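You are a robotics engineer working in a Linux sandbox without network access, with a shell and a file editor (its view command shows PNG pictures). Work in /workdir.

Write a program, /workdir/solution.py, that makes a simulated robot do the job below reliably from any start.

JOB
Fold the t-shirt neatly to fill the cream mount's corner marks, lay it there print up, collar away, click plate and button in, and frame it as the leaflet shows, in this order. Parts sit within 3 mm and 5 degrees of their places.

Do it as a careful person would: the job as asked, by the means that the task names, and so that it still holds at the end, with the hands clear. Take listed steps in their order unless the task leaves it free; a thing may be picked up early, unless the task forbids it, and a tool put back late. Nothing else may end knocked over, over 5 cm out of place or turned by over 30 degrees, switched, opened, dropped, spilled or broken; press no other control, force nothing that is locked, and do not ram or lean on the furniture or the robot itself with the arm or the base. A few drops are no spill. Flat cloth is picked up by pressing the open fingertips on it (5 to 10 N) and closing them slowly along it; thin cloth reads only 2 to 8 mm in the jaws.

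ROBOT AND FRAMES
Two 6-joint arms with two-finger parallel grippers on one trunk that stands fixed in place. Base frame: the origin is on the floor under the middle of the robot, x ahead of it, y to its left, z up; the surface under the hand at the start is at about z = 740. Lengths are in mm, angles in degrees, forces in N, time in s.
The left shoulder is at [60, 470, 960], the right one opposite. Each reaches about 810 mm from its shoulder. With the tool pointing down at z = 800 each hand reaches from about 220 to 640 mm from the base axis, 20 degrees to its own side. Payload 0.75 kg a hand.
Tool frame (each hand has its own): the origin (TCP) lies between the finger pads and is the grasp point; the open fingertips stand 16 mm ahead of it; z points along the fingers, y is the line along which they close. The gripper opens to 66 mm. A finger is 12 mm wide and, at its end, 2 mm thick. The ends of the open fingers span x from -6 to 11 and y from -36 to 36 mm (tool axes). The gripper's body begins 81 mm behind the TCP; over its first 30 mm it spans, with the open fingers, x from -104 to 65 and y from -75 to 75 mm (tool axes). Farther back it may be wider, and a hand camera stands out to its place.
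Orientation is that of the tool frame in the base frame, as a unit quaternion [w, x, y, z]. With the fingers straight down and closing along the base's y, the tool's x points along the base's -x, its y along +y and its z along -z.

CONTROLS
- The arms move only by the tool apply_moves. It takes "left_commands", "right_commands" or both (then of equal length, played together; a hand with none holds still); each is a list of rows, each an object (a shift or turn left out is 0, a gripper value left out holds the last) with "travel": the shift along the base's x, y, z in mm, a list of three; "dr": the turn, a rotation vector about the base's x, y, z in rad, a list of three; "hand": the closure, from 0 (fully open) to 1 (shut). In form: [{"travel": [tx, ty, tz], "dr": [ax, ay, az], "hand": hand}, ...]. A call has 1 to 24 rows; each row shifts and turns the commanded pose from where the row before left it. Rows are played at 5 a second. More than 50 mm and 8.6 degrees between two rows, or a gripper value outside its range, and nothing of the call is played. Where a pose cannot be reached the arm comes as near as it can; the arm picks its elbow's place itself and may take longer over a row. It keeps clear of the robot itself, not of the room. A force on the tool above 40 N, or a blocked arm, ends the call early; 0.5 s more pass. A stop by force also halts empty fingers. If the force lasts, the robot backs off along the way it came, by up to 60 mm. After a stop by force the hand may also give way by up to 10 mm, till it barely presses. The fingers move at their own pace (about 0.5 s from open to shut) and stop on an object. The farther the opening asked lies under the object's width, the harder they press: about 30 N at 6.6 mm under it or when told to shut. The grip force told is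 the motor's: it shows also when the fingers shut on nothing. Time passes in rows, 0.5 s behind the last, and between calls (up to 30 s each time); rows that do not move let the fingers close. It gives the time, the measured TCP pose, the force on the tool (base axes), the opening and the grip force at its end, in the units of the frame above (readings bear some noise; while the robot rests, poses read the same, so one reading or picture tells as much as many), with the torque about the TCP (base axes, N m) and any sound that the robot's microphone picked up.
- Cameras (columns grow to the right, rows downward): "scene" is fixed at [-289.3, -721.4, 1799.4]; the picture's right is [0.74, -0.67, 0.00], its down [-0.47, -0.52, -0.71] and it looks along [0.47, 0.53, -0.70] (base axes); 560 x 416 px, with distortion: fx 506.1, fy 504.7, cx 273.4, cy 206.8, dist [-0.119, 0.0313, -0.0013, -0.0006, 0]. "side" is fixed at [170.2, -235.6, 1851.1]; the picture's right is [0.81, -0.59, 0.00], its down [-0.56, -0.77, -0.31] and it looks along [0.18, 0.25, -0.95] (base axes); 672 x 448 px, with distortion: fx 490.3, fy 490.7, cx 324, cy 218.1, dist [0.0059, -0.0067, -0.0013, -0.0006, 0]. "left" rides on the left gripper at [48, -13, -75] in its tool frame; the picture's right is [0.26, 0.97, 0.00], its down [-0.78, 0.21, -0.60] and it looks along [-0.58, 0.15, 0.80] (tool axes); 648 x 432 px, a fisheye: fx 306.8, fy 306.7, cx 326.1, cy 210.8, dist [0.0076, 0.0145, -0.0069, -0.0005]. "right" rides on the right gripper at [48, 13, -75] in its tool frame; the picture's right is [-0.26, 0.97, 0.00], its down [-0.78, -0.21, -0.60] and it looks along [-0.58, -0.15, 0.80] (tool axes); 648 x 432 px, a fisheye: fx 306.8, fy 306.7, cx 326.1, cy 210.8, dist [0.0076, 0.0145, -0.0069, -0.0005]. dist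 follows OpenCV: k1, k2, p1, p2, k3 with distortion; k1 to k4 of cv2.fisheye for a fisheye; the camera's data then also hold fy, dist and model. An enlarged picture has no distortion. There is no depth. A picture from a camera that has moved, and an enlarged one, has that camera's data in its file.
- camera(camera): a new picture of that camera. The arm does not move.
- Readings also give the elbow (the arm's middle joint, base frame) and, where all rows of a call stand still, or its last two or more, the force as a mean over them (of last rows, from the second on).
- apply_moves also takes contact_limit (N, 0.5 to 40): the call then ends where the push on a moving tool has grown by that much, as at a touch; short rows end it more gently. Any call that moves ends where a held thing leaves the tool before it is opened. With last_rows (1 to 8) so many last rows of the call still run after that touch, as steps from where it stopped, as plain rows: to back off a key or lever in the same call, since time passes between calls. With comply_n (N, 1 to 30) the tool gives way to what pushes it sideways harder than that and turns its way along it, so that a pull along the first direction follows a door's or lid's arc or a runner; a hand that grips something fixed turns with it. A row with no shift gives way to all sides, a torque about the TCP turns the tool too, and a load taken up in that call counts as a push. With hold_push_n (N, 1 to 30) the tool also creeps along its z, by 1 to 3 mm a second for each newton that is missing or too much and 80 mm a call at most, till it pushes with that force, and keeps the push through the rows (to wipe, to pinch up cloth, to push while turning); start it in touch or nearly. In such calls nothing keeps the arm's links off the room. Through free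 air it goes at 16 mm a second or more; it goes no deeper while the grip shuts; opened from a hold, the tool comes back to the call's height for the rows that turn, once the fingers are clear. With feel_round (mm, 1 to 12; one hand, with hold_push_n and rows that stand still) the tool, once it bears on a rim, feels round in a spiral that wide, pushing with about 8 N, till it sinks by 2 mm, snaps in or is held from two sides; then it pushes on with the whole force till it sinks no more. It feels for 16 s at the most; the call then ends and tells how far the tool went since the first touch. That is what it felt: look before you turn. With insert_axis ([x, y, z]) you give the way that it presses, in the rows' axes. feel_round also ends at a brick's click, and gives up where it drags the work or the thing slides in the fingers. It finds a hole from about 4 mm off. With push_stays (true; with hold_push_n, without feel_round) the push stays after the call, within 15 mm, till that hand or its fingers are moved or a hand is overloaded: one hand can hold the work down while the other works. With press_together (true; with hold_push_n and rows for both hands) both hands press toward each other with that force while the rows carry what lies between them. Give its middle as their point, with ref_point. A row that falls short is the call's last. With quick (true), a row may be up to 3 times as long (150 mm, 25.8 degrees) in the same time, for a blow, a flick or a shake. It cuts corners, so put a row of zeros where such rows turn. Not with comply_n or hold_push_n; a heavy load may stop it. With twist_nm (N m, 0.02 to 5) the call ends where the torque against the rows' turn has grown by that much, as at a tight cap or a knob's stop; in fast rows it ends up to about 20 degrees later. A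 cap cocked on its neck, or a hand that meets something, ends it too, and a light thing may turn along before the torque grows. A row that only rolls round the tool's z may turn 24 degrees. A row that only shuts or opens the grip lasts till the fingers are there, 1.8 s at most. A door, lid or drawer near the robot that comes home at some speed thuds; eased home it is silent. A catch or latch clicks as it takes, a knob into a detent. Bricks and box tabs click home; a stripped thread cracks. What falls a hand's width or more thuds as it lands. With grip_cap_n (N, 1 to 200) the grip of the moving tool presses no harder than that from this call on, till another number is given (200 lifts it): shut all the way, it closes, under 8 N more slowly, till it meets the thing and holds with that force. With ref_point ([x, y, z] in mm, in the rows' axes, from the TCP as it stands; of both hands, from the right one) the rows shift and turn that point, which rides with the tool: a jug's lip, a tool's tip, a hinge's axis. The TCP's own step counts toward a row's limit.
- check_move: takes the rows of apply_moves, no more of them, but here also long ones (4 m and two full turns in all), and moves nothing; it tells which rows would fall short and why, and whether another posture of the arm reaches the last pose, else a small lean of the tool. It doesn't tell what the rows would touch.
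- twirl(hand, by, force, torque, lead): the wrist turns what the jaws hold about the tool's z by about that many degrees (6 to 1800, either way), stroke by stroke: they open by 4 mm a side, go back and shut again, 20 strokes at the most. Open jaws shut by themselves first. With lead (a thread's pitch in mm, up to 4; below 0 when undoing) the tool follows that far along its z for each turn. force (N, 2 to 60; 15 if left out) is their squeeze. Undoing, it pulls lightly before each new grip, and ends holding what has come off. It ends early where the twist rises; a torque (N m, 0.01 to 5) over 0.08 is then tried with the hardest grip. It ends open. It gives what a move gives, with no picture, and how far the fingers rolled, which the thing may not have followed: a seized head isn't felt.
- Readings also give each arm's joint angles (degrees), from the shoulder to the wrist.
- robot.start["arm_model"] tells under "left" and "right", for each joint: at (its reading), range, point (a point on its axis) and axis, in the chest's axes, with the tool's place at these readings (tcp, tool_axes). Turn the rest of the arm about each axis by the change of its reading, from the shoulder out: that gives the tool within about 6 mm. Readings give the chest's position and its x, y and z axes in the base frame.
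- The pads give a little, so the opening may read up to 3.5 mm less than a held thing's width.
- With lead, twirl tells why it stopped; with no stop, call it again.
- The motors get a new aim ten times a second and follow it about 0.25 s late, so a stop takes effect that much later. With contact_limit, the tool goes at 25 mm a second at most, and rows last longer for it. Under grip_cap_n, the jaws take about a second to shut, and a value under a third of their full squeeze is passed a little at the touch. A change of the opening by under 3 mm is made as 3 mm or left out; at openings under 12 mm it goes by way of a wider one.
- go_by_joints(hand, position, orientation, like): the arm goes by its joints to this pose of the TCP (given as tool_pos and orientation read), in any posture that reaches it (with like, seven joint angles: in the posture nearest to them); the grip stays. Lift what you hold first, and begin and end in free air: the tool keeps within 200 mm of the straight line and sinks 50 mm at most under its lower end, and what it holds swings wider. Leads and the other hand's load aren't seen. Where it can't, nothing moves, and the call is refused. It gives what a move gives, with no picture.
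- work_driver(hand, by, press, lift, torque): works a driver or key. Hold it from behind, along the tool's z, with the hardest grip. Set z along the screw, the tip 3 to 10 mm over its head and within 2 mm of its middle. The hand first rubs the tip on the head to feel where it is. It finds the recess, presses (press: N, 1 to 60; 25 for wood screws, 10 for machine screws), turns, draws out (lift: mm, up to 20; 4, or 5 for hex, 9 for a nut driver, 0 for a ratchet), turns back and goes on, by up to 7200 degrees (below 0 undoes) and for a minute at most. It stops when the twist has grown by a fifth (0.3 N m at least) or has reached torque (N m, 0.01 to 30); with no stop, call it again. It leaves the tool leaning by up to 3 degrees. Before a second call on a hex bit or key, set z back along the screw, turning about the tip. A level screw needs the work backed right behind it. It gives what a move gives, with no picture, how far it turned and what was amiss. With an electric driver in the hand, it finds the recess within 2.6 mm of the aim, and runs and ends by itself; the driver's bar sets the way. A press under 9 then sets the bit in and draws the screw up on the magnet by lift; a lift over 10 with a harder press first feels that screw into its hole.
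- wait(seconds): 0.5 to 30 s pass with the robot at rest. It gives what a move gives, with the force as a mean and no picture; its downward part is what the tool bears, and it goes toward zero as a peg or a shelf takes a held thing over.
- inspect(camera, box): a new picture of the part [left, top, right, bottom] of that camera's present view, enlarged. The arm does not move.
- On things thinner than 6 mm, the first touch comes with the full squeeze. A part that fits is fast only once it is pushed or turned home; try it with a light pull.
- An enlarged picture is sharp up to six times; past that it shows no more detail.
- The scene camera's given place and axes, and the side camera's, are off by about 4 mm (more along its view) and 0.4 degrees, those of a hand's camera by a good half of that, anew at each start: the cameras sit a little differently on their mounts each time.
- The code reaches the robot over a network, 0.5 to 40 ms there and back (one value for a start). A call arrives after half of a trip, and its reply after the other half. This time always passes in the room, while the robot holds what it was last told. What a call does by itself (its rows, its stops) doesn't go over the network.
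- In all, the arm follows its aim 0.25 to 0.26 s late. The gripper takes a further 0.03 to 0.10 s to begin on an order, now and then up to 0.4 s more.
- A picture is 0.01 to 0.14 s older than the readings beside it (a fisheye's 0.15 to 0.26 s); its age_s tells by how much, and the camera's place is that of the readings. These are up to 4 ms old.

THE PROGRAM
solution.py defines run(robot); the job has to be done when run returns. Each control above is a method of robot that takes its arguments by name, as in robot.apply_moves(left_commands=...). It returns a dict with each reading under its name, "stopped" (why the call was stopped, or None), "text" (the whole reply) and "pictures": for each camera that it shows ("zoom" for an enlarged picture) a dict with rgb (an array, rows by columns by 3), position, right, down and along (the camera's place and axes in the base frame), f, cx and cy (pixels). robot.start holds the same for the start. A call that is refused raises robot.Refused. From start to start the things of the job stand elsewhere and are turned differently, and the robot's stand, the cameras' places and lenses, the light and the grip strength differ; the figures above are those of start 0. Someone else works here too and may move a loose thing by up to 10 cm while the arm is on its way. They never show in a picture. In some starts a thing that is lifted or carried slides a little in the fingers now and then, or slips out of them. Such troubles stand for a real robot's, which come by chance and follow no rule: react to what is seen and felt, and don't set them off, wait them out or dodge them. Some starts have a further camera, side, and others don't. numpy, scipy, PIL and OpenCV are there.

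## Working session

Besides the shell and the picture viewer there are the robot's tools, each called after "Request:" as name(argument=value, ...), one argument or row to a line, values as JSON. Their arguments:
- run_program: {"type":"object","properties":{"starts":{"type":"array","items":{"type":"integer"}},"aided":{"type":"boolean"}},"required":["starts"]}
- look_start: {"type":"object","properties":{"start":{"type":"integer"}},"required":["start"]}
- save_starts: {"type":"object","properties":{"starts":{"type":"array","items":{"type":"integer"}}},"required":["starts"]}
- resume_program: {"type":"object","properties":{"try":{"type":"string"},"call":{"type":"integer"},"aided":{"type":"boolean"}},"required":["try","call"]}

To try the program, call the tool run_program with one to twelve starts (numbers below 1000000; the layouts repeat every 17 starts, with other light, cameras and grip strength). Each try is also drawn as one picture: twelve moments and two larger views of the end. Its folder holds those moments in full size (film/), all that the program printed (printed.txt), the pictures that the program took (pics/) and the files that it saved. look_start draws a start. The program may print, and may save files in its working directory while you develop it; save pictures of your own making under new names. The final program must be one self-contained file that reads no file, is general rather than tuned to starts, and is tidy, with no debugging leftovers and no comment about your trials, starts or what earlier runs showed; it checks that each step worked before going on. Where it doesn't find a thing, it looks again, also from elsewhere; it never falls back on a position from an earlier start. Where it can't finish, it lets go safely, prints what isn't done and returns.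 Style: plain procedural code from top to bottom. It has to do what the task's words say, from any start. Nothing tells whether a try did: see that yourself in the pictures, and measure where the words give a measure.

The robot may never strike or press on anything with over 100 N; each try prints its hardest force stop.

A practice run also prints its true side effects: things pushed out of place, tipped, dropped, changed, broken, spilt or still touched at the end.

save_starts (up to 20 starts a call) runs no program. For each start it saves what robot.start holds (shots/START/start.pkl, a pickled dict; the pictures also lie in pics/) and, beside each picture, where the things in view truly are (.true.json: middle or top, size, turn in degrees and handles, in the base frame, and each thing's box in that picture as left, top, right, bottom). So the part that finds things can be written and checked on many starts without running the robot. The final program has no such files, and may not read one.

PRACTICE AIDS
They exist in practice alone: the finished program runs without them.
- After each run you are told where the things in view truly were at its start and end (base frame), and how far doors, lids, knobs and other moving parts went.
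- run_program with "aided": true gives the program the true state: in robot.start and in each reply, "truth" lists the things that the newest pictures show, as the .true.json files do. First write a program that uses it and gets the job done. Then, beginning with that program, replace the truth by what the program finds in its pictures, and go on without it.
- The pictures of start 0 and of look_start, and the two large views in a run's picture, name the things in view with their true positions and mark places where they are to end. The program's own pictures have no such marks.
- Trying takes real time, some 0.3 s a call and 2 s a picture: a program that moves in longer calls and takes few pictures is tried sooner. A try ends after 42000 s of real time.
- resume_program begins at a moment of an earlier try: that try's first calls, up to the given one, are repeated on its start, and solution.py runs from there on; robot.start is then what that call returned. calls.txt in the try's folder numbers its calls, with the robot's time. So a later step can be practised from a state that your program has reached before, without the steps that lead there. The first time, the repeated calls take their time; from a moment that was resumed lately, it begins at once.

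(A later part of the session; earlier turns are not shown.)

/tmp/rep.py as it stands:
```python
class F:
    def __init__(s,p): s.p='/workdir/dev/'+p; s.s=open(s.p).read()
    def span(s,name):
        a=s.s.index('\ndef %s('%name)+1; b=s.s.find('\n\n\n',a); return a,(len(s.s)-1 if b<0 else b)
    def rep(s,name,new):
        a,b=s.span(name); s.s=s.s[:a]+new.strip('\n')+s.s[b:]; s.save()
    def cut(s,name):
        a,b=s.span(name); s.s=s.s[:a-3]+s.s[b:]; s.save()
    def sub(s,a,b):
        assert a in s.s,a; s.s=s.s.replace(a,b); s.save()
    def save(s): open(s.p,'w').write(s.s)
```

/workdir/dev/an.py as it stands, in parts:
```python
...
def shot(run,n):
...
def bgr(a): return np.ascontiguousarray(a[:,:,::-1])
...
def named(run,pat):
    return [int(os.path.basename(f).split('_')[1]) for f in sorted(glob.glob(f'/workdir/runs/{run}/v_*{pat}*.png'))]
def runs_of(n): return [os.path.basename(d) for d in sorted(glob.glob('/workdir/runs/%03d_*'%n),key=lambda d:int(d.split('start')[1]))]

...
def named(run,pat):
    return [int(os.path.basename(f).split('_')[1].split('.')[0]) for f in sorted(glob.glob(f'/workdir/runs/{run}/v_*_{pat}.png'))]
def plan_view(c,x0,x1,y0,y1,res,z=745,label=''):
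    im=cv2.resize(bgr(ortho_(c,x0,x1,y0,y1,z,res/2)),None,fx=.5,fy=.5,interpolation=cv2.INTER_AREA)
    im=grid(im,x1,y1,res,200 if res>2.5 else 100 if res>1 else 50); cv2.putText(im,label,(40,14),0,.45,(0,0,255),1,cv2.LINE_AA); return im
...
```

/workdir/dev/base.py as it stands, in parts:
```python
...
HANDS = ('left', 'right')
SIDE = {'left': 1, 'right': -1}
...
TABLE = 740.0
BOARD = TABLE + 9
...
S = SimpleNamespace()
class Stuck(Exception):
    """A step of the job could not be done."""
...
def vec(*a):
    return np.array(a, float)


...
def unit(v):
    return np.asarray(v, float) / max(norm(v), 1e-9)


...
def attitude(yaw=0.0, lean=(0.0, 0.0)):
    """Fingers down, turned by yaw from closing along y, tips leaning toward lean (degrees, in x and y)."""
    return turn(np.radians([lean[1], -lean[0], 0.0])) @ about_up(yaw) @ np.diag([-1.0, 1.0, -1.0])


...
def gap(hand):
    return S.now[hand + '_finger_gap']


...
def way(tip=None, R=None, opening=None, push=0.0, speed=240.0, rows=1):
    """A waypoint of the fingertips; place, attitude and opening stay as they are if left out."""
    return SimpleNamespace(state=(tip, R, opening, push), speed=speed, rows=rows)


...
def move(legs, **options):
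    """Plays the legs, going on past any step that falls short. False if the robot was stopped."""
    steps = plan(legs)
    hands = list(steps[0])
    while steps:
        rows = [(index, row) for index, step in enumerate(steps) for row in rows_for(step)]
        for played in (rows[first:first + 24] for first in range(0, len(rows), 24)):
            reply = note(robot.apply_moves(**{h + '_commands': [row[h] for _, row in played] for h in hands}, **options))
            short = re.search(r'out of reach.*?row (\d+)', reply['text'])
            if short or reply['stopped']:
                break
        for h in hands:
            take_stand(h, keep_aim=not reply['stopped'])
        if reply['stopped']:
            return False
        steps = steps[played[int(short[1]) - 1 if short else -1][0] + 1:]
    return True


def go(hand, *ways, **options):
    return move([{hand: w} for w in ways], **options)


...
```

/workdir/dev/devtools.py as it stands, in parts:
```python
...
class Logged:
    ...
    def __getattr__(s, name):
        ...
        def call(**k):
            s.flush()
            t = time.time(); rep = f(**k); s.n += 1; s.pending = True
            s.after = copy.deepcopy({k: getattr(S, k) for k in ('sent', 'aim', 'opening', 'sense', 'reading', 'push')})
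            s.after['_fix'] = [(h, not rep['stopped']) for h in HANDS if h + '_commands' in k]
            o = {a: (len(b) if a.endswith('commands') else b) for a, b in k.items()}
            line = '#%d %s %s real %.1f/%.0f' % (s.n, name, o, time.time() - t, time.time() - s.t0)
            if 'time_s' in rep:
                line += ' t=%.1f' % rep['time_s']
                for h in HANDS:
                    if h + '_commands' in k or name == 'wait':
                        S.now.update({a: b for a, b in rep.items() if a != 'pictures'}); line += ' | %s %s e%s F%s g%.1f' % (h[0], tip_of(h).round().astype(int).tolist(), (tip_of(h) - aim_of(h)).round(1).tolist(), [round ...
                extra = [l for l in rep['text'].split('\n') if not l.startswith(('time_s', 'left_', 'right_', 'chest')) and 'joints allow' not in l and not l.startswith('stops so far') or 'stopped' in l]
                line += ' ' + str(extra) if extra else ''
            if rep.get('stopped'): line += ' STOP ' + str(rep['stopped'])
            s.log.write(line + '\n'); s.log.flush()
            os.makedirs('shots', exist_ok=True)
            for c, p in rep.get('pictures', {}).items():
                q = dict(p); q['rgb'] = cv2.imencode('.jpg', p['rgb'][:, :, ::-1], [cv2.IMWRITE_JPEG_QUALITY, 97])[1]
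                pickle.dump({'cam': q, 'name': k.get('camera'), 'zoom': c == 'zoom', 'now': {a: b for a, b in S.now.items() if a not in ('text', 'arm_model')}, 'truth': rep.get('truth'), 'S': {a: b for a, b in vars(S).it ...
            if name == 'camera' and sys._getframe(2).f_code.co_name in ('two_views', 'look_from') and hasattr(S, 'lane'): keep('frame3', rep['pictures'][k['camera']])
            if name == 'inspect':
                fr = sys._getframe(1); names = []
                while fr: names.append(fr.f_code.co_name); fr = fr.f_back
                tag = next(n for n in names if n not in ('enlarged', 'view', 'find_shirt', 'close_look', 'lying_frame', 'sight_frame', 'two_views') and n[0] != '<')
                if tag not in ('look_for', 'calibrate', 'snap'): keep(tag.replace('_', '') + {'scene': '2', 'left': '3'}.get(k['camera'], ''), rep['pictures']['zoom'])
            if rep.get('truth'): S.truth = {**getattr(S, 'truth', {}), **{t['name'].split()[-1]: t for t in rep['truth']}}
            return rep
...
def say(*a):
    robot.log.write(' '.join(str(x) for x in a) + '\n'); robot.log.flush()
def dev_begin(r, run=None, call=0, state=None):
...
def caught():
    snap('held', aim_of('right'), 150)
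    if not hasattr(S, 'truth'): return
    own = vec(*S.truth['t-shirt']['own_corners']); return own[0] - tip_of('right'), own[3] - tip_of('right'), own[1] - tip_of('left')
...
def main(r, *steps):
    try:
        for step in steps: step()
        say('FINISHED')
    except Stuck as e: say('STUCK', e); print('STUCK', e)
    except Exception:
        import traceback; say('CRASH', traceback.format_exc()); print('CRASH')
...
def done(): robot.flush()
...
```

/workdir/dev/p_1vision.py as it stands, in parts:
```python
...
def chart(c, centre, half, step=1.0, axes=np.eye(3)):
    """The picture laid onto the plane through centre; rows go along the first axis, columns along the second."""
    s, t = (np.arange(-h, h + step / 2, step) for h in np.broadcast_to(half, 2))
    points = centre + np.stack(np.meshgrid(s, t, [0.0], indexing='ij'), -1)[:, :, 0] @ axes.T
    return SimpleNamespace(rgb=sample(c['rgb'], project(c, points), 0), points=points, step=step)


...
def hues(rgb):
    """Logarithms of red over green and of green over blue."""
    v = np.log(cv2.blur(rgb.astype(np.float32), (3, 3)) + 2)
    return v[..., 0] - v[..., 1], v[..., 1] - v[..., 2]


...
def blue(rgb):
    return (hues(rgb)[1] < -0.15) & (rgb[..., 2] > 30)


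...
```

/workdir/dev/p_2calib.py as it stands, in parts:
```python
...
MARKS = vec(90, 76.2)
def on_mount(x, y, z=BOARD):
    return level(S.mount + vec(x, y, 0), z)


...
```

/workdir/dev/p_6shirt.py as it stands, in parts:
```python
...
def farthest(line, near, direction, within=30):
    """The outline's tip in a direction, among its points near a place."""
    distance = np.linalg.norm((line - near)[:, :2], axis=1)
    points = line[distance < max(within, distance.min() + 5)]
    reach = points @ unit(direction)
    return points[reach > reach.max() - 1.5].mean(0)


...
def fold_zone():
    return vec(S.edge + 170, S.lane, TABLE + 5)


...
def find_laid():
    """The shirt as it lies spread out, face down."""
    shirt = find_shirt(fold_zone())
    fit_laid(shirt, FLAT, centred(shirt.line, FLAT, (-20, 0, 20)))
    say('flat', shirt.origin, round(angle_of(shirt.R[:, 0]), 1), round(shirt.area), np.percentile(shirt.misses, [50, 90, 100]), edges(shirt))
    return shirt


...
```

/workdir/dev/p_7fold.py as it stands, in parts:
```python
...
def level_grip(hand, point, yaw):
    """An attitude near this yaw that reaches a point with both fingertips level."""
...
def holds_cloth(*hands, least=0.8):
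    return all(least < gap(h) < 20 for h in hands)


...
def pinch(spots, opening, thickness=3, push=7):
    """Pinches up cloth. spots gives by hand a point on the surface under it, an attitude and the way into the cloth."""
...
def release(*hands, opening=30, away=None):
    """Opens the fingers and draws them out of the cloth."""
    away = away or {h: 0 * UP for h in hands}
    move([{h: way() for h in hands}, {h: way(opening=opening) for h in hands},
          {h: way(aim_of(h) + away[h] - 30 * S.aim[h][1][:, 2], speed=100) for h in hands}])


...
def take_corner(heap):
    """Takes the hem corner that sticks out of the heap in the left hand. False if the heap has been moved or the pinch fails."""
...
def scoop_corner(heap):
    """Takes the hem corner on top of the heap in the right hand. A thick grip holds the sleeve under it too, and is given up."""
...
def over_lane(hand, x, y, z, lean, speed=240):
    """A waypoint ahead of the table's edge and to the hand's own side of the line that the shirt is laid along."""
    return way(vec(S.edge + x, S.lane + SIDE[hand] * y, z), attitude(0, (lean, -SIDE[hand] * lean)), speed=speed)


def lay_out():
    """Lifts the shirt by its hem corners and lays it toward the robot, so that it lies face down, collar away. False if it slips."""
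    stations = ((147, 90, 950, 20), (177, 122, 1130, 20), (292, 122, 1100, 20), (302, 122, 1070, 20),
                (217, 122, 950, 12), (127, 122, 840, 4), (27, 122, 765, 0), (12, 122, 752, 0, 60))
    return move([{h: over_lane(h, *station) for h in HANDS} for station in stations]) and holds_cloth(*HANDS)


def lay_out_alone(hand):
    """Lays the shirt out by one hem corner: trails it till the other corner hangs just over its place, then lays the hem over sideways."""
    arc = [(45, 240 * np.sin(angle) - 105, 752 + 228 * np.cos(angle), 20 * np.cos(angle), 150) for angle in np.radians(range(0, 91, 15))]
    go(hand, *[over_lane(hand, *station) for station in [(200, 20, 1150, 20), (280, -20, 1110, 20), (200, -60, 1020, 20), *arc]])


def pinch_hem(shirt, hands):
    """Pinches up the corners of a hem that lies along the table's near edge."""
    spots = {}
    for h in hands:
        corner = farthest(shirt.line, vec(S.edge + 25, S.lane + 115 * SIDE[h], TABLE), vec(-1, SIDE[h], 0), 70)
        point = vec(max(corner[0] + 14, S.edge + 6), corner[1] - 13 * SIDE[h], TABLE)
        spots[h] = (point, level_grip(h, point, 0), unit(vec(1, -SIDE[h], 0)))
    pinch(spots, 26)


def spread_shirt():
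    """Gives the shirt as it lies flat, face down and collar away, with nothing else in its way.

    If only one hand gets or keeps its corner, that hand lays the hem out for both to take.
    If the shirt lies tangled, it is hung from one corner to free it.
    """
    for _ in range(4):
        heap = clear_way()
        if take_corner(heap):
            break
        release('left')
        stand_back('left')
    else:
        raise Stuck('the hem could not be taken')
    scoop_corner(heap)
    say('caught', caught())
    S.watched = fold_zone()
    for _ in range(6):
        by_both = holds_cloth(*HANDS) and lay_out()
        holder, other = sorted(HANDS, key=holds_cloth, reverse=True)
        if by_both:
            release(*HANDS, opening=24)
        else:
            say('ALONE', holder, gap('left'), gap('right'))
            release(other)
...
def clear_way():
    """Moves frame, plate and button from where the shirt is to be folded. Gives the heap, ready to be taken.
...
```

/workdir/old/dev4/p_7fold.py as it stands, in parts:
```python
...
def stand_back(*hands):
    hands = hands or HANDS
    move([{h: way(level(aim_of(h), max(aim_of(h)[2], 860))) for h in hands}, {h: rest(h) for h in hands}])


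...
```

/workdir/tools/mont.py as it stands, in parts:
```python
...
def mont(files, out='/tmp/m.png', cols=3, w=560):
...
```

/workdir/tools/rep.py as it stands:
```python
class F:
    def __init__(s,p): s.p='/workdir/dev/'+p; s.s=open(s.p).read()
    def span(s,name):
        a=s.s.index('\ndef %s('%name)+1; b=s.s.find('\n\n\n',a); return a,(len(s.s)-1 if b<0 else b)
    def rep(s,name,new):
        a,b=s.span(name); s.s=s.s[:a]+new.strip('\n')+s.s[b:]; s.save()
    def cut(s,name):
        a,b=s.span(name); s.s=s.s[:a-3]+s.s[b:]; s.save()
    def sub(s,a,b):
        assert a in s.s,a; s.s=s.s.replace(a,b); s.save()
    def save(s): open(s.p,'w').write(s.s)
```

View /tmp/m.png

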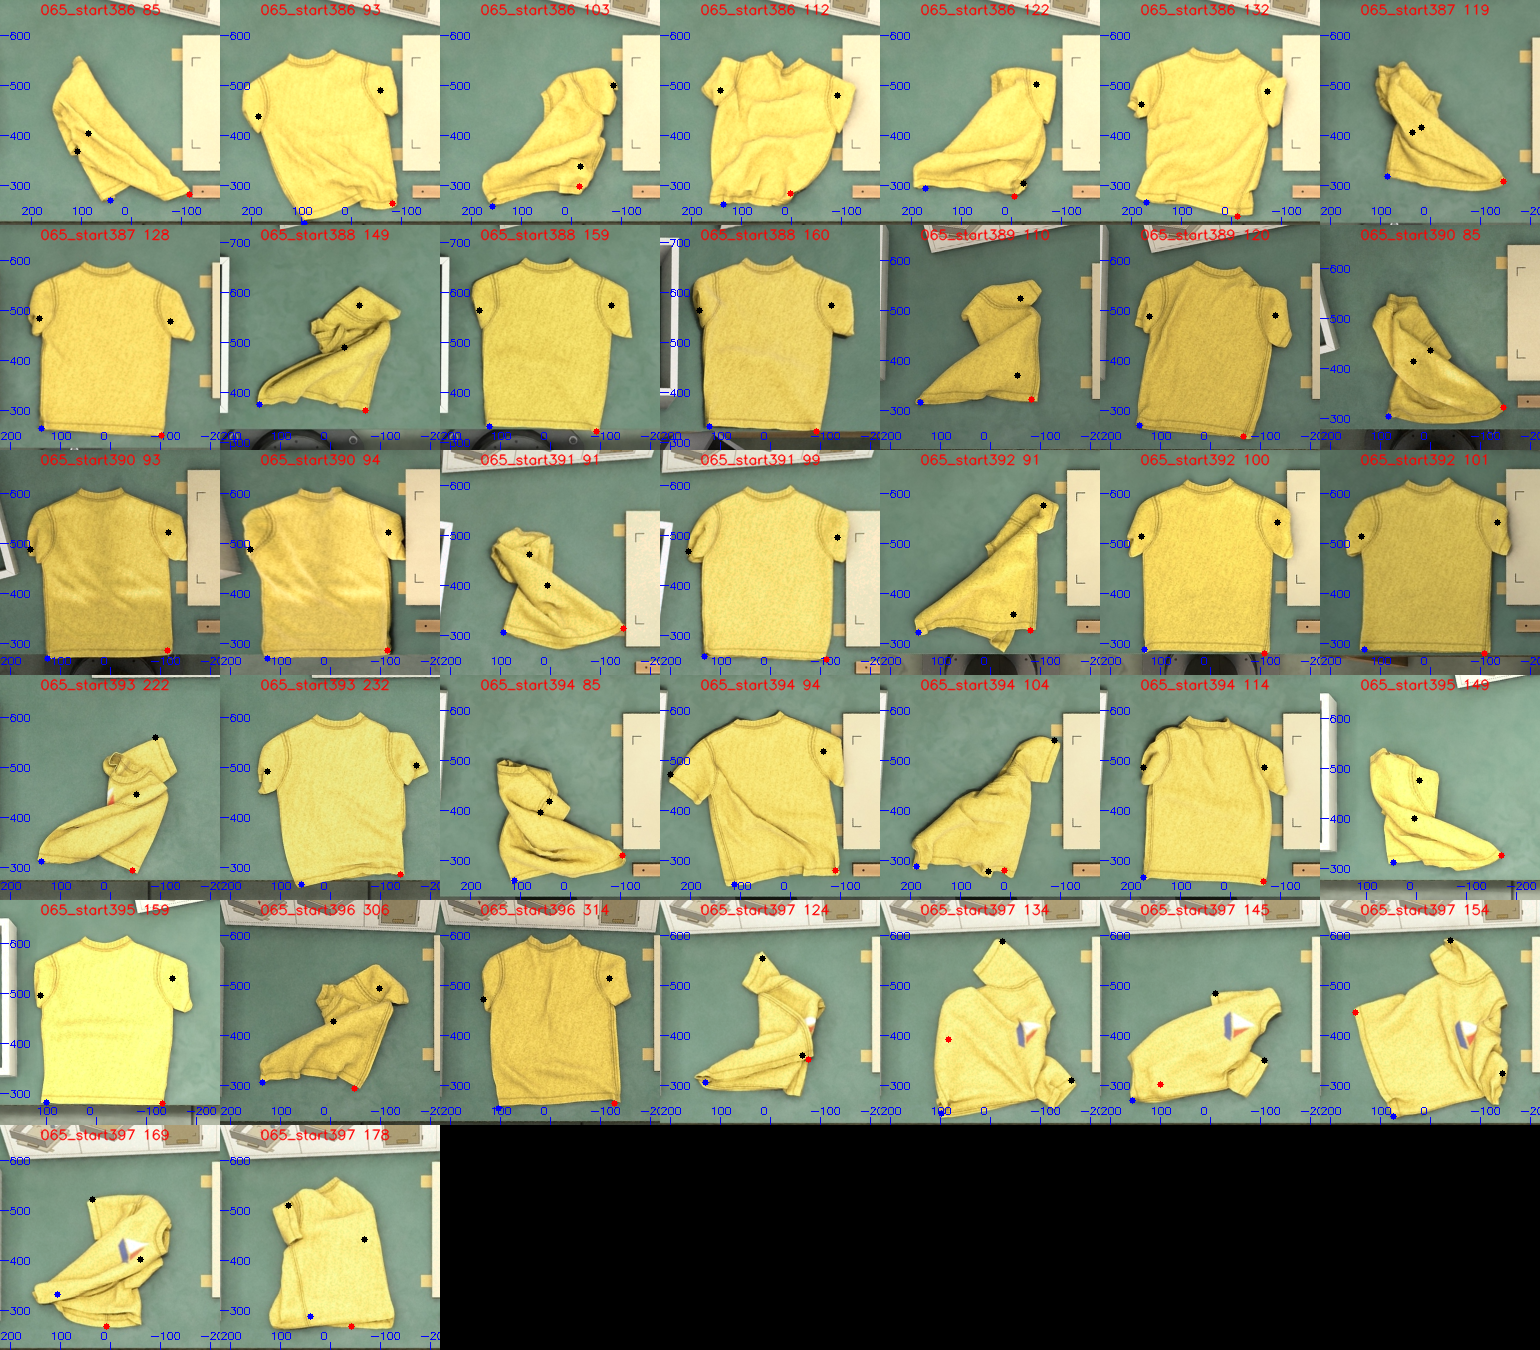

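```bash
cd /workdir; python3 - <<'E'
exec(open('/workdir/tools/rep.py').read())
f=F('p_7fold.py')
f.rep('pinch_hem','''
def pinch_hem(shirt, hand):
    """Pinches up a corner of the hem, which lies along the table's near edge, and leans out of the other hand's way."""
    side = SIDE[hand]
    corner = farthest(shirt.line, vec(S.edge + 25, S.lane + 115 * side, TABLE), vec(-1, side, 0), 85)
    point = vec(max(corner[0] + 14, S.mount[0] - 219, 255), corner[1] - 13 * side, TABLE)
    pinch({hand: (point, level_grip(hand, point, 0), unit(vec(1, -side, 0)))}, 26)
    go(hand, way(R=attitude(0, (10, -30 * side))))


def take_hem():
    """Takes the heap by its hem corners; by the left one at least."""
    for _ in range(4):
        heap = clear_way()
        if take_corner(heap):
            return scoop_corner(heap)
        release('left')
        stand_back('left')
    raise Stuck('the hem could not be taken')


def lay_down():
    """Lays out the shirt that the hands hold, and lets it go. False if only one hand held it to the end."""
    by_both = holds_cloth(*HANDS) and lay_out()
    if by_both:
        release(*HANDS, opening=24)
    else:
        holder, other = sorted(HANDS, key=holds_cloth, reverse=True)
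        say('ALONE', holder, gap('left'), gap('right'))
        release(other)
        stand_back(other)
        if holds_cloth(holder):
            lay_out_alone(holder)
        release(holder, opening=24)
    stand_back(*HANDS)
    return by_both
''')
f.rep('spread_shirt','''
def spread_shirt():
    """Gives the shirt as it lies flat, face down and collar away, with nothing else in its way.

    Till it does, it is taken by its hem again; if it lies tangled, by one corner, so that it hangs free.
    """
    take_hem()
    say('caught', caught())
    S.watched = fold_zone()
    for _ in range(7):
        by_both, shirt = lay_down(), find_laid()
        if by_both and np.percentile(shirt.misses, 90) < 13:
            return shirt
        for h in ['left'] if by_both and np.percentile(shirt.misses, 90) > 45 else HANDS:
            pinch_hem(shirt, h)
    raise Stuck('the shirt could not be spread out')
''')
E
grep -n "find_laid\|^flat" -B1 runs/065_start386/log.txt | cut -c1-110 | head; tools/b <<'E'
def run(r):
    dev_begin(r,'060_start383',83)
    def f():
        global take_hem
        take_hem=lambda: pinch_hem(find_laid(),'left')
        spread_shirt()
    main(r,f); done()
E
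```

```text
100-#85 inspect {'camera': 'side', 'box': [193, 109, 469, 371]} real 1.3/1046
101:flat [223.3  49.4 745. ] 7.1 33891 [ 59.7 142.6 154.8] [[-114, 29, 67, 77, 35], [160, 134, 76, 29, 5]]
--
114-#93 inspect {'camera': 'side', 'box': [193, 109, 469, 371]} real 1.1/1293
115:flat [231.7  28.5 745. ] 9.6 78054 [ 6.1 23.5 56.1] [[72, 105, 119, 150, 108], [124, 130, 143, 159, 104]]
--
127-#103 inspect {'camera': 'side', 'box': [193, 109, 469, 371]} real 1.0/1541
128:flat [224.8  36.9 745. ] -2.5 39465 [ 52.3 117.8 158.7] [[129, 137, 47, 34, -35], [-95, 77, 90, 115, 96]]
--
143-#112 inspect {'camera': 'side', 'box': [193, 109, 469, 371]} real 1.4/1699
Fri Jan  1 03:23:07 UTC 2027
```

Request:
resume_program(
  try="060_start383",
  call=83,
  aided=true,
)

```text
start 383: the program ran to its end; ended at 446 s after 119 calls; force stops 0; side effects: baby tee is still touched; picture: runs/066_start383/film.png
truly, at the start (base frame, mm): yellow baby t-shirt middle [558.0, 34.0, 763.0], its own corners (two of the hem, then the upper outer ends) [[622.0, -2.0, 775.0], [474.0, -34.0, 742.0], [525.0, 126.0, 741.0], [638.0, 18.0, 767.0]], the middle of its top edge [632.0, 3.0, 742.0], 25% lying open; open box frame middle [482.0, 337.0, 764.0], turned 70.0 degrees; keepsake plate middle [387.0, -53.0, 748.0], turned -170.0 degrees; keepsake button middle [286.0, -380.0, 748.0], turned -54.0 degrees; peg holder middle [333.0, -252.0, 744.0], turned -90.0 degrees
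truly, at the end (base frame, mm): yellow baby t-shirt middle [408.0, 28.0, 748.0], its own corners (two of the hem, then the upper outer ends) [[265.0, -70.0, 737.0], [310.0, 95.0, 741.0], [459.0, 137.0, 741.0], [484.0, -108.0, 741.0]], the middle of its top edge [549.0, 44.0, 742.0], 74% lying open; open box frame middle [482.0, 337.0, 764.0], turned 70.0 degrees; keepsake plate middle [473.0, -502.0, 748.0], turned 175.0 degrees; keepsake button middle [286.0, -380.0, 748.0], turned -54.0 degrees; peg holder middle [333.0, -252.0, 744.0], turned -90.0 degrees
STUCK the shirt could not be spread out
```

```bash
cd /workdir; W=150 tools/g 66 '^(scoop|ALONE|flat|STUCK|CRASH|FINI|CLOSE|UNRE|pinch)|STOP'; tools/laid 66 findlaid 6 1.8
```

```text
== 066_start383
flat [230. -90.3 745. ] 30.4 58867 [ 26.4 73.7 101.5] [[-21, 111, 145, 69, 35], [130, 122, 125, 94, 60]]
pinch [(left, ([294.8, 119.1, 741. ]), ([ 0.2, -5.1, 0.1]), 10, 4.8)]
ALONE left 2.4 24.3
flat [269. 24.7 745. ] -18.8 41349 [ 35. 123.9 139.2] [[133, 114, 74, 28, -47], [-64, 79, 85, 103, 74]]
pinch [(left, ([322.8, 130.1, 741. ]), ([ 0.2, -1.8, -0. ]), 13, 5.4)]
pinch [(right, ([302.5, -42.6, 741. ]), ([3.3, 0.7, 1. ]), 14, 5.1)]
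UNREACHABLE right 3 [312.9 -34.8 758. ] [ 56.5 32.6 109.5 43.9 11.3 15.3 8.2]
flat [267.6 -30.4 745. ] 4.4 77810 [ 6.4 23.8 40.7] [[89, 115, 124, 158, 118], [116, 128, 121, 148, 98]]
pinch [(left, ([294.8, 39.5, 741. ]), ([ 0. , -0.5, -0.2]), 12, 5.0)]
UNREACHABLE left 3 [301.9 31.9 756.8] [-58.1 32.5 109.5 -37.6 11.4 -22.9 9.1]
pinch [(right, ([ 296.1, -126.9, 741. ]), ([0.3, 1.2, 1.1]), 11, 5.4)]
flat [260. -25.5 745. ] 5.6 73927 [ 5.6 36.9 73.8] [[54, 99, 126, 154, 109], [121, 127, 126, 155, 105]]
pinch [(left, ([302.3, 22.5, 741. ]), ([-0.8, 0.2, -0.4]), 10, 2.1)]
UNREACHABLE left 3 [308.6 15.6 756.6] [-58.5 34.5 106. -35.3 11.8 -25.6 9.6]
pinch [(right, ([ 294.8, -127.2, 741. ]), ([0.8, 1. , 1.2]), 11, 7.2)]
flat [265.6 -47.7 745. ] 10.8 78584 [ 5.3 26.8 64.7] [[62, 107, 137, 156, 105], [117, 127, 131, 163, 111]]
pinch [(left, ([316.7, 26.3, 741. ]), ([-0.2, -1.2, -0.4]), 12, 0.0)]
pinch [(left, ([319.5, 23.5, 741. ]), ([ 0.1, 0.7, -0.2]), 12, 5.8)]
pinch [(right, ([ 305.8, -140.1, 741. ]), ([ 1.4, -0.9, 0.9]), 12, 5.9)]
flat [239.3 -41.5 745. ] 10.9 72135 [ 7.8 35.3 55.9] [[63, 88, 124, 148, 99], [120, 131, 128, 164, 111]]
pinch [(left, ([300.8, 25.7, 741. ]), ([ 2.1, -3.1, -0.3]), 10, 1.8)]
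UNREACHABLE left 3 [310. 15.5 756.7] [-58.3 34.4 106.6 -40.7 10.6 -20. 8.1]
pinch [(right, ([ 301.8, -142. , 741. ]), ([0.2, 2.3, 1.6]), 13, 6.4)]
flat [238.6 -42.4 745. ] 11.8 77290 [ 7. 32.7 58.4] [[-33, 123, 129, 160, 127], [111, 125, 135, 163, 92]]
pinch [(left, ([294.8, 65.1, 741. ]), ([ 3.3, -0.4, 0.3]), 8, 2.1)]
UNREACHABLE left 3 [305.2 57.6 757.3] [-55.6 30.3 113.6 -44. 11.7 -14.4 8.5]
pinch [(right, ([ 294.8, -131.1, 741. ]), ([1.2, 1.2, 1. ]), 14, 2.2)]
flat [226.6 -4.4 745. ] 8.7 73401 [ 7.8 42.7 56.5] [[-64, 129, 128, 147, 117], [87, 111, 125, 164, 110]]
pinch [(left, ([294.8, 120.1, 741. ]), ([ 0. , -3.5, 1.2]), 12, 6.6)]
pinch [(right, ([294.8, -72.6, 741. ]), ([0.8, 6.8, 2.2]), 9, 6.1)]
UNREACHABLE right 3 [302.7 -58.7 759.2] [ 55.9 29.7 114.2 43.7 11.6 14.9 8.5]
STUCK the shirt could not be spread out
STUCK the shirt could not be spread out
```

View /tmp/m.png

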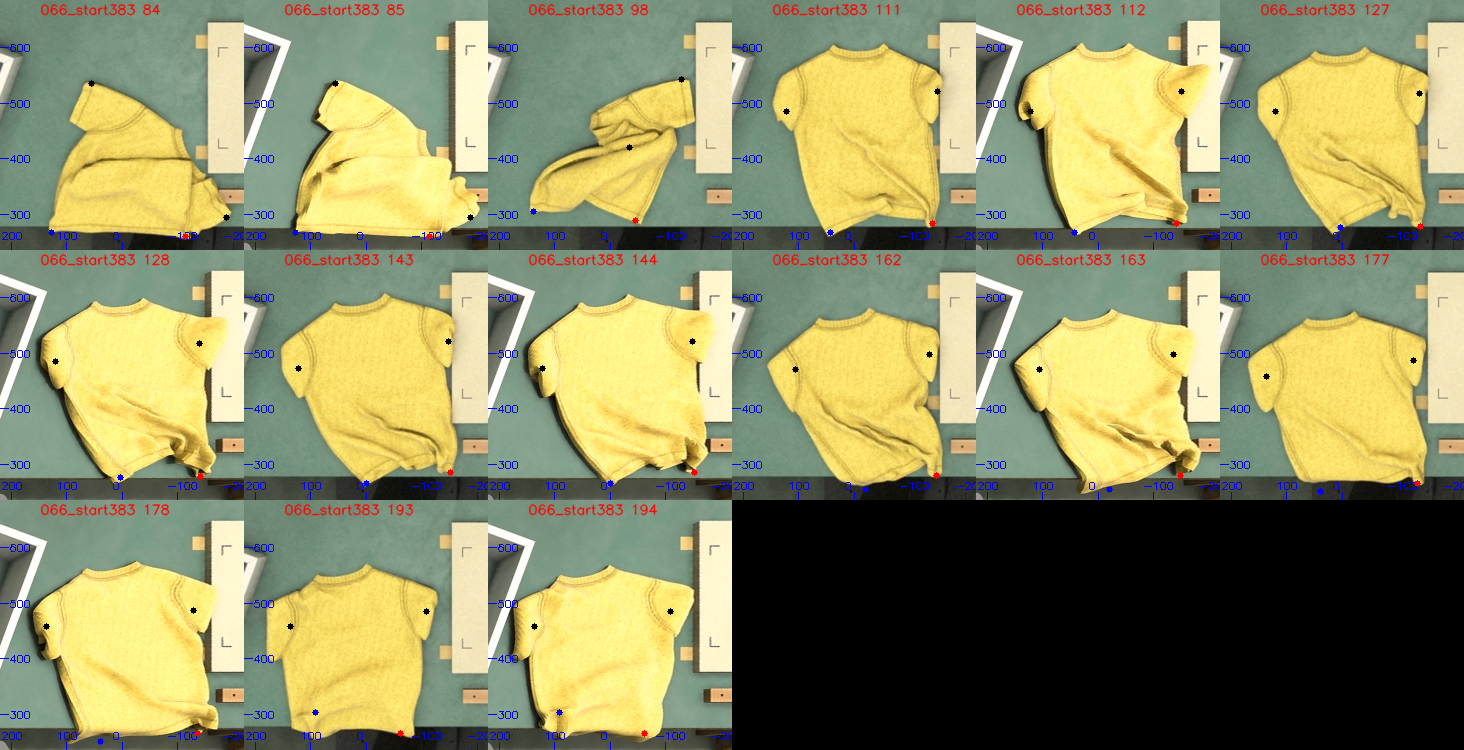

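```bash
cd /workdir; W=210 tools/l 66 | sed -n '18,52p'; grep -h "^#" runs/065_start391/log.txt | tail -n 8 | sed 's/apply_moves//; s/_commands//g' | cut -c1-200
```

```text
#96 {left: 4} real 7.5/154 t=172.1 | l [330, 135, 779] e[-0.8, 0.2, -2.9] F[0, 0, -5] g24.3
#97 {left: 15, right: 15} real 3.4/157 t=175.7 | l [167, 639, 1042] e[-2.8, -0.8, 1.5] F[-1, -4, -5] g24.3 | r [169, -639, 1039] e[-1.4, 0.6, -1.1] F[2, 0, 1] g30.2
#98 inspect side real 0.8/158
flat [269. 24.7 745. ] -18.8 41349 [ 35. 123.9 139.2] [[133, 114, 74, 28, -47], [-64, 79, 85, 103, 74]]
#99 {left: 15} real 3.5/162 t=179.4 | l [323, 130, 757] e[0.5, 0.2, 1.7] F[2, -2, 3] g24.3
#100 {left: 10} real 47.6/209 t=187.0 | l [323, 128, 741] e[0.2, -1.8, -0.0] F[0, 0, 13] g5.4
pinch [(left, ([322.8, 130.1, 741. ]), ([ 0.2, -1.8, -0. ]), 13, 5.4)]
#101 {left: 2} real 10.3/220 t=188.5 | l [327, 124, 753] e[-3.1, 2.9, -4.0] F[-1, 1, -5] g2.9
#102 {left: 4} real 9.8/229 t=189.8 | l [330, 122, 753] e[0.1, 0.9, -3.6] F[5, -6, -4] g2.6
#103 {right: 16} real 27.8/257 t=193.6 | r [301, -42, 758] e[-1.2, 0.5, 3.1] F[1, 1, 3] g27.4
#104 {right: 10} real 62.7/320 t=201.0 | r [306, -42, 742] e[3.3, 0.7, 1.0] F[2, 6, 14] g5.1
pinch [(right, ([302.5, -42.6, 741. ]), ([3.3, 0.7, 1. ]), 14, 5.1)]
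#105 {right: 2} real 12.4/332 t=202.4 | r [312, -36, 754] e[-0.7, -1.7, -3.9] F[-6, -10, 2] g2.2
UNREACHABLE right 3 [312.9 -34.8 758. ] [ 56.5 32.6 109.5 43.9 11.3 15.3 8.2]
#106 {right: 5} real 12.6/345 t=204.1 | r [313, -37, 755] e[-0.2, -2.3, -3.4] F[5, 8, -6] g2.1
#107 {left: 24, right: 24} real 39.6/385 t=209.6 | l [410, 115, 845] e[112.4, -7.2, 92.6] F[2, -3, 4] g2.6 | r [409, -113, 844] e[111.4, 8.8, 92.5] F[0, 3, 4] g1.9
#108 {left: 5, right: 5} real 12.9/398 t=211.1 | l [297, 116, 759] e[-0.6, -5.8, 7.0] F[1, -4, 3] g2.6 | r [296, -116, 758] e[-1.9, 6.2, 6.4] F[2, 4, 4] g2.1
#109 {left: 4, right: 4} real 13.1/411 t=212.7 | l [298, 128, 777] e[-0.3, 5.8, -4.7] F[0, 0, -6] g23.7 | r [303, -128, 778] e[5.4, -6.3, -3.9] F[1, 0, -5] g24.2
#110 {left: 15, right: 15} real 4.9/416 t=216.3 | l [168, 638, 1041] e[-2.1, -1.8, 1.5] F[-2, -4, -5] g23.7 | r [166, -639, 1041] e[-4.0, 0.7, 0.5] F[-2, 5, -4] g24.2
#111 inspect side real 0.9/417
#112 inspect scene real 0.9/418
flat [267.6 -30.4 745. ] 4.4 77810 [ 6.4 23.8 40.7] [[89, 115, 124, 158, 118], [116, 128, 121, 148, 98]]
#113 {left: 16} real 4.8/423 t=220.3 | l [295, 40, 755] e[0.2, 0.6, 0.3] F[1, -2, 3] g26.6
#114 {left: 10} real 85.0/507 t=227.9 | l [295, 39, 741] e[0.0, -0.5, -0.2] F[-1, 3, 12] g5.0
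pinch [(left, ([294.8, 39.5, 741. ]), ([ 0. , -0.5, -0.2]), 12, 5.0)]
#115 {left: 2} real 15.1/523 t=229.3 | l [302, 32, 755] e[0.3, -0.0, -1.5] F[-4, 5, -1] g1.8
UNREACHABLE left 3 [301.9 31.9 756.8] [-58.1 32.5 109.5 -37.6 11.4 -22.9 9.1]
#116 {left: 4} real 13.5/536 t=230.7 | l [301, 33, 753] e[-1.1, 0.8, -3.7] F[4, -10, -6] g1.8
#117 {right: 15} real 33.1/569 t=234.2 | r [296, -126, 759] e[0.4, 1.0, 4.1] F[0, 2, 3] g27.0
#118 {right: 1} real 7.0/576 t=235.0 | r [295, -130, 751] e[-1.2, -3.4, -4.0] F[-4, -7, 3] g27.0
#119 {right: 1} real 7.3/584 t=235.7 | r [296, -127, 753] e[0.1, -0.3, -1.7] F[4, 3, -5] g27.0
#120 {right: 10} real 88.4/672 t=243.4 | r [296, -126, 742] e[0.3, 1.2, 1.1] F[-3, -6, 11] g5.4
pinch [(right, ([ 296.1, -126.9, 741. ]), ([0.3, 1.2, 1.1]), 11, 5.4)]
#121 {right: 2} real 16.7/689 t=244.9 | r [304, -117, 756] e[0.8, 1.7, -1.9] F[-1, 0, -5] g3.0
#122 {right: 4} real 16.8/706 t=246.4 | r [303, -121, 756] e[0.0, -1.8, -2.1] F[4, 7, -4] g3.0
#92  {'left': 16, 'right': 16} real 15.1/854 t=142.0 | l [322, 82, 756] e[-0.8, 1.7, 1.0] F[2, -1, 2] g27.1 | r [327, -131, 754] e[0.4, -0.4, -0.7] F[2, 2, 4] g27.1
#93  {'left': 10, 'right': 10} real 90.0/944 t=145.8 | l [322, 80, 740] e[-1.0, -0.5, -0.5] F[-3, 5, 9] g2.2 | r [327, -128, 742] e[0.5, 2.7, 0.7] F[-4, -5, 11] g2.2
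#94  {'left': 2, 'right': 2} real 19.7/963 t=146.8 | l [329, 76, 754] e[-0.1, 3.1, -2.4] F[-1, 0, -6] g2.2 | r [333, -123, 755] e[-1.4, -2.1, -3.1] F[-2, -1, -6] g2.2
#95  {'left': 24, 'right': 24} real 90.8/1054 t=152.2 | l [294, 118, 769] e[12.0, -3.8, 16.5] F[1, -2, 3] g2.2 | r [299, -116, 771] e[16.5, 6.0, 18.9] F[1, 4, 3] g2.2
#96  {'left': 2, 'right': 2} real 15.2/1070 t=153.2 | l [281, 118, 755] e[-1.4, -3.7, 3.3] F[2, -3, 4] g2.2 | r [284, -117, 757] e[1.7, 4.8, 5.1] F[1, 4, 3] g2.2
#97  {'left': 4, 'right': 4} real 21.0/1091 t=154.7 | l [284, 126, 777] e[1.7, 4.1, -4.9] F[-1, 1, -6] g24.2 | r [281, -126, 777] e[-1.2, -4.0, -5.0] F[-2, -1, -7] g24.2
#98  {'left': 15, 'right': 15} real 5.7/1097 t=158.3 | l [167, 641, 1042] e[-3.2, 0.8, 1.7] F[-1, -4, -5] g24.2 | r [171, -639, 1046] e[1.4, 1.4, 6.5] F[-2, 4, -6] g24.2
#99 inspect {'camera': 'side', 'box': [131, 67, 402, 319]} real 0.9/1097
```

```bash
cd /workdir; python3 - <<'E'
exec(open('/workdir/tools/rep.py').read())
f=F('p_7fold.py')
f.rep('lay_out','''
def lay_out(span):
    """Lifts the shirt by its hem corners and lays it toward the robot, so that it lies face down, collar away. False if it slips."""
    y = span / 2
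    stations = ((147, 90, 950, 20), (177, y, 1130, 20), (292, y, 1100, 20), (302, y, 1070, 20),
                (217, y, 950, 12), (127, y, 840, 4), (27, y, 765, 0), (12, y, 752, 0, 60))
    return move([{h: over_lane(h, *station) for h in HANDS} for station in stations]) and holds_cloth(*HANDS)
''')
f.sub('def lay_down():','def lay_down(span):'); f.sub('and lay_out()','and lay_out(span)')
f.sub('''    for _ in range(7):
        by_both, shirt = lay_down(), find_laid()
''','''    for span in [244] + 6 * [214]:
        by_both, shirt = lay_down(span), find_laid()
''')
f.sub("corner[1] - 13 * side, TABLE)","corner[1] - 11 * side, TABLE)")
f.sub("unit(vec(1, -side, 0)))}, 26)","unit(vec(1, -side, 0)))}, 24)")
f.sub("attitude(0, (10, -30 * side))","attitude(0, (5, -22 * side))")
E
python3 - <<'E'
exec(open('/workdir/dev/an.py').read())
out=[]
for r in (45,46,48,49,58,60):
  for run in runs_of(r):
    for pat in ('oblique','findpacket'):
      fp=named(run,pat)
      if len(fp)<(2 if pat=='findpacket' else 1): continue
      try: c=shot(run,fp[-1])
      except Exception as e: continue
      if not S.shirt_laid: continue
      m=chart(c,on_mount(0,0,BOARD+25),MARKS-10); h=m.points[blue(m.rgb)]
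      out.append((len(h),run,c['_name'],round(h[:,0].mean()-S.mount[0]) if len(h) else None))
out.sort(); print(len(out),out[:8],out[-2:]); print(sorted(o[3] for o in out if o[3] is not None)[-6:])
E
```

```text
Traceback (most recent call last):
  File "<stdin>", line 10, in <module>
AttributeError: 'types.SimpleNamespace' object has no attribute 'shirt_laid'
```

```bash
cd /workdir; python3 - <<'E'
exec(open('/workdir/dev/an.py').read())
out=[]
for r in (45,46,48,49,58,60):
  for run in runs_of(r):
    ob=named(run,'oblique')
    if not ob: continue
    for n in (ob[-1],ob[-1]-1):
      try: c=shot(run,n)
      except Exception as e: continue
      m=chart(c,on_mount(0,0,BOARD+25),MARKS-10); h=m.points[blue(m.rgb)]
      out.append((len(h),run,c['_name'],round(h[:,0].mean()-S.mount[0]) if len(h) else None))
out.sort(); print(len(out),out[:8],out[-2:]); print(sorted(o[3] for o in out if o[3] is not None)[-6:])
E
```

```text
82 [(0, '045_start289', 'scene', None), (0, '045_start289', 'side', None), (0, '045_start304', 'scene', None), (0, '045_start304', 'side', None), (0, '058_start368', 'scene', None), (15, '049_start325', 'scene', -56), (56, '045_start290', 'scene', -76), (70, '045_start292', 'side', -68)] [(491, '060_start377', 'scene', -47), (520, '049_start324', 'scene', -67)]
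[-42, -39, -39, -38, -38, -37]
```

```bash
cd /workdir; python3 - <<'E'
exec(open('/workdir/dev/an.py').read())
out=[]
for r in (45,46,48,49,58,60):
  for run in runs_of(r):
    ob=named(run,'oblique')
    if not ob: continue
    for n in (ob[-1],ob[-1]-1):
      try: c=shot(run,n)
      except Exception as e: continue
      m=chart(c,on_mount(0,0,BOARD+25),MARKS-10); red,warm=hues(m.rgb)
      h=m.points[warm<0.02]
      out.append((int(blue(m.rgb).sum()),len(h),run,c['_name'],cv2.resize(bgr(m.rgb[::-1,::-1]),None,fx=1.3,fy=1.3)))
out.sort(key=lambda o:o[0]); print([o[:4] for o in out[:16]])
mont([o[4] for o in out[:16]],cols=8,w=170)
E
```

```text
[(0, 34, '045_start289', 'scene'), (0, 18, '045_start289', 'side'), (0, 0, '045_start304', 'scene'), (0, 0, '045_start304', 'side'), (0, 472, '058_start368', 'scene'), (15, 1221, '049_start325', 'scene'), (56, 2669, '045_start290', 'scene'), (70, 377, '045_start292', 'side'), (79, 361, '045_start292', 'scene'), (113, 269, '058_start363', 'side'), (139, 594, '049_start335', 'scene'), (145, 221, '049_start327', 'scene'), (148, 350, '045_start290', 'side'), (158, 375, '060_start374', 'scene'), (159, 625, '045_start291', 'scene'), (162, 271, '049_start337', 'side')]
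```

View /tmp/m.png

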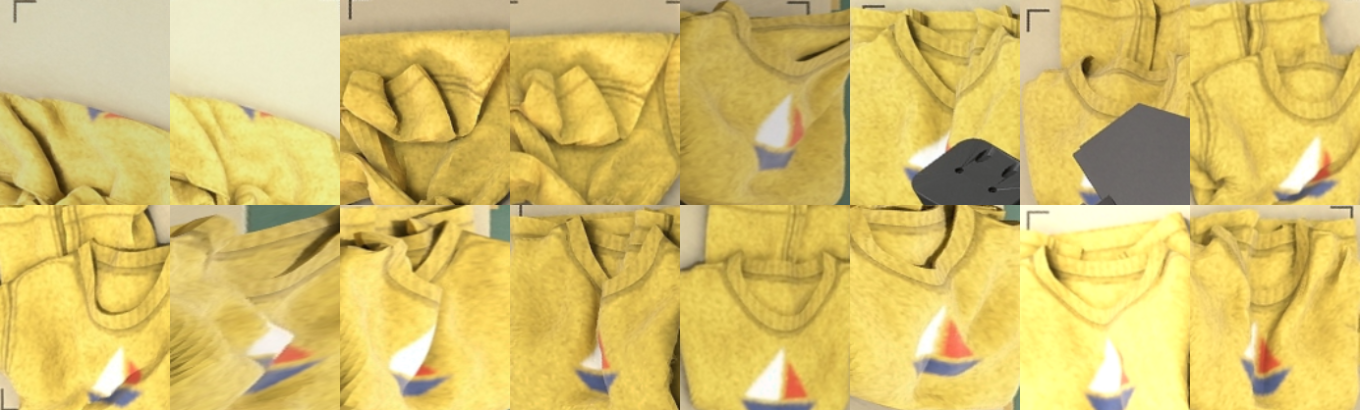

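```bash
cd /workdir; python3 - <<'E'
exec(open('/workdir/dev/an.py').read())
ims=[]
for run in ('060_start385','058_start363','049_start337','060_start380'):
    ns=sorted(named(run,'findlaid')[:1]+named(run,'follow')+named(run,'findpacket')[:1])
    row=[]
    for n in ns:
        c=shot(run,n)
        if c['_name']!='side': continue
        row.append(plan_view(c,S.edge-40,S.edge+360,S.lane-170,S.lane+170,1.1,750,run[4:]+' %d'%n))
    ims+=(row[:3]+row[-1:])
mont(ims,cols=4,w=ims[0].shape[1])
E
```

```text
(no output)
```

View /tmp/m.png

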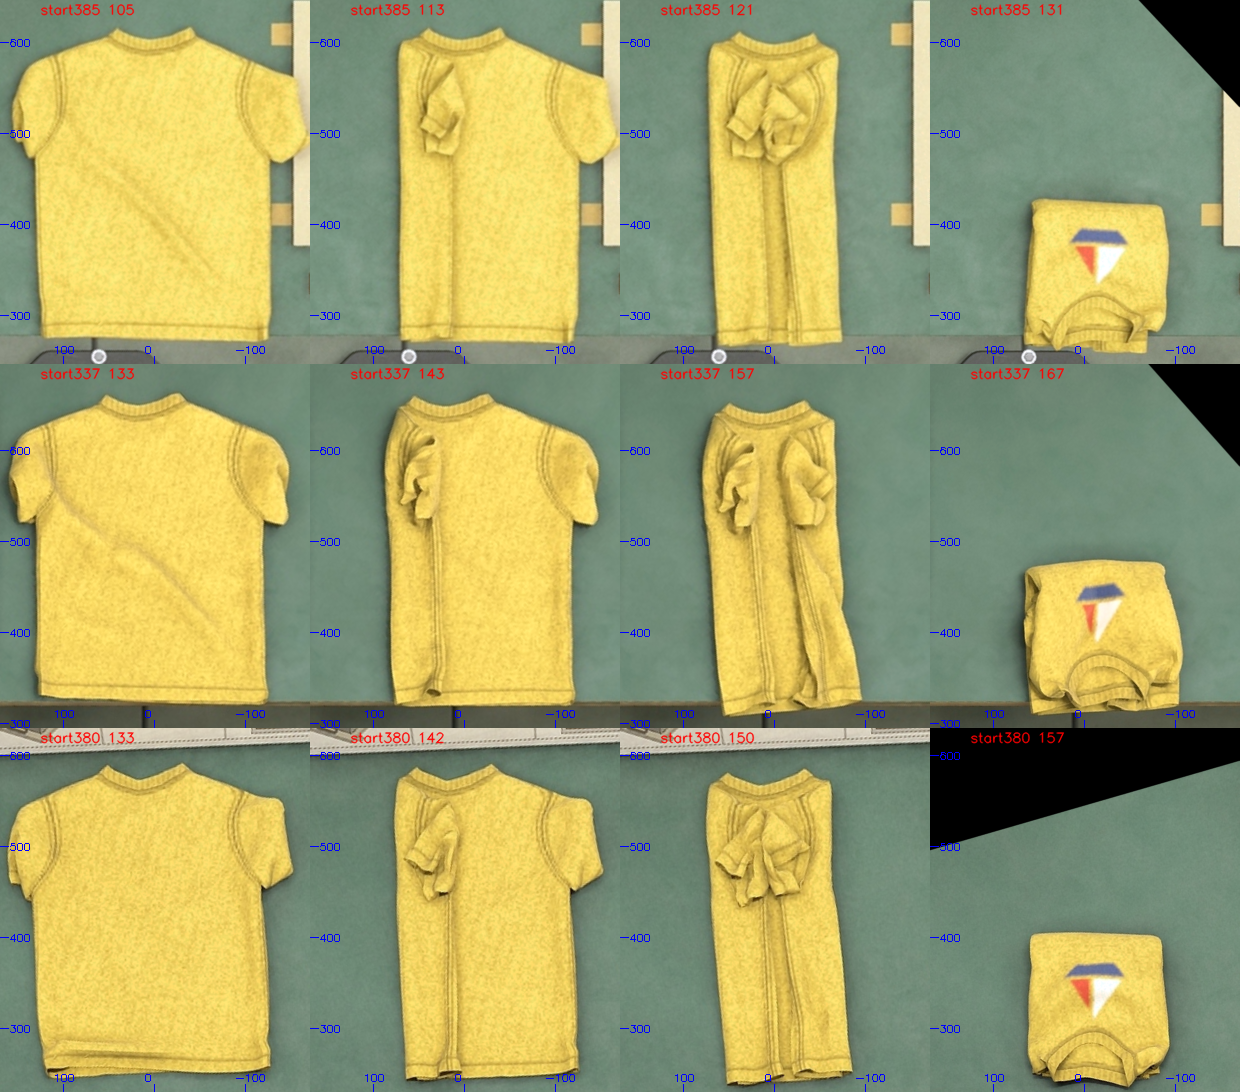

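```bash
cd /workdir; python3 - <<'E'
exec(open('/workdir/dev/an.py').read())
ims=[]
for run in ('060_start385','058_start363','049_start337','049_start327','060_start380','060_start377'):
    ns=named(run,'findpacket')[1:]
    row=[]
    for n in ns:
        c=shot(run,n); o=S.mount
        if c['_name']!='side' or not S.shirt_laid: continue
        row.append(plan_view(c,o[0]-125,o[0]+125,o[1]-110,o[1]+110,0.9,765,run[4:]+' %d'%n))
    ims+=row[:3]+[row[0]*0]*(3-len(row[:3]))
mont(ims,cols=6,w=ims[0].shape[1])
E
for s in 385 377 380; do grep -E "^(packet|nudged|laid)" runs/060_start$s/log.txt | cut -c1-140; done
```

```text
packet [-11.2 -12.6   0. ] yaw -3.1 size 164 156 fill 0.93
packet [-0.2  4.7  0. ] yaw 2.0 size 168 151 fill 0.92
laid ([[-85.0, 66.0], [-79.0, -68.0], [79.0, -68.0], [81.0, 66.0]], array([63.7,  9. ,  9. ]), 783.0)
packet [-0.3  4.8  0. ] yaw 2.0 size 168 152 fill 0.92
laid ([[-85.0, 66.0], [-79.0, -68.0], [79.0, -68.0], [81.0, 66.0]], array([63.7,  9. ,  9. ]), 783.0)
packet [-8.  -3.5  0. ] yaw -2.8 size 166 154 fill 0.92
packet [-2.1 -4.1 -0. ] yaw -10.4 size 168 146 fill 0.93
laid ([[-87.0, -49.0], [65.0, -90.0], [93.0, 52.0], [-70.0, 73.0]], array([70.5, -8.2, 16. ]), 786.0)
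nudged [ 1.2 -3.3 -0.8]
packet [-0.1 -3.4  0. ] yaw -2.4 size 168 146 fill 0.93
laid ([[-78.0, -59.0], [78.0, -79.0], [86.0, 65.0], [-77.0, 66.0]], array([72.5,  1.8, 16. ]), 786.0)
packet [-0.1 -3.4  0. ] yaw -2.4 size 168 146 fill 0.93
laid ([[-78.0, -59.0], [78.0, -79.0], [86.0, 65.0], [-77.0, 66.0]], array([72.5,  1.8, 16. ]), 786.0)
packet [-7.4 -8.6  0. ] yaw -1.1 size 168 156 fill 0.90
packet [-3.5  0.9  0. ] yaw -0.6 size 170 153 fill 0.89
laid ([[-85.0, 68.0], [-88.0, -68.0], [69.0, -72.0], [66.0, 66.0]], array([70.9, -1.5, 16. ]), 784.0)
packet [-4.   0.2 -0. ] yaw 0.5 size 169 153 fill 0.89
laid ([[-85.0, 68.0], [-88.0, -68.0], [69.0, -72.0], [66.0, 66.0]], array([70.9, -1.5, 16. ]), 784.0)Traceback (most recent call last):
  File "<stdin>", line 10, in <module>
IndexError: list index out of range
```

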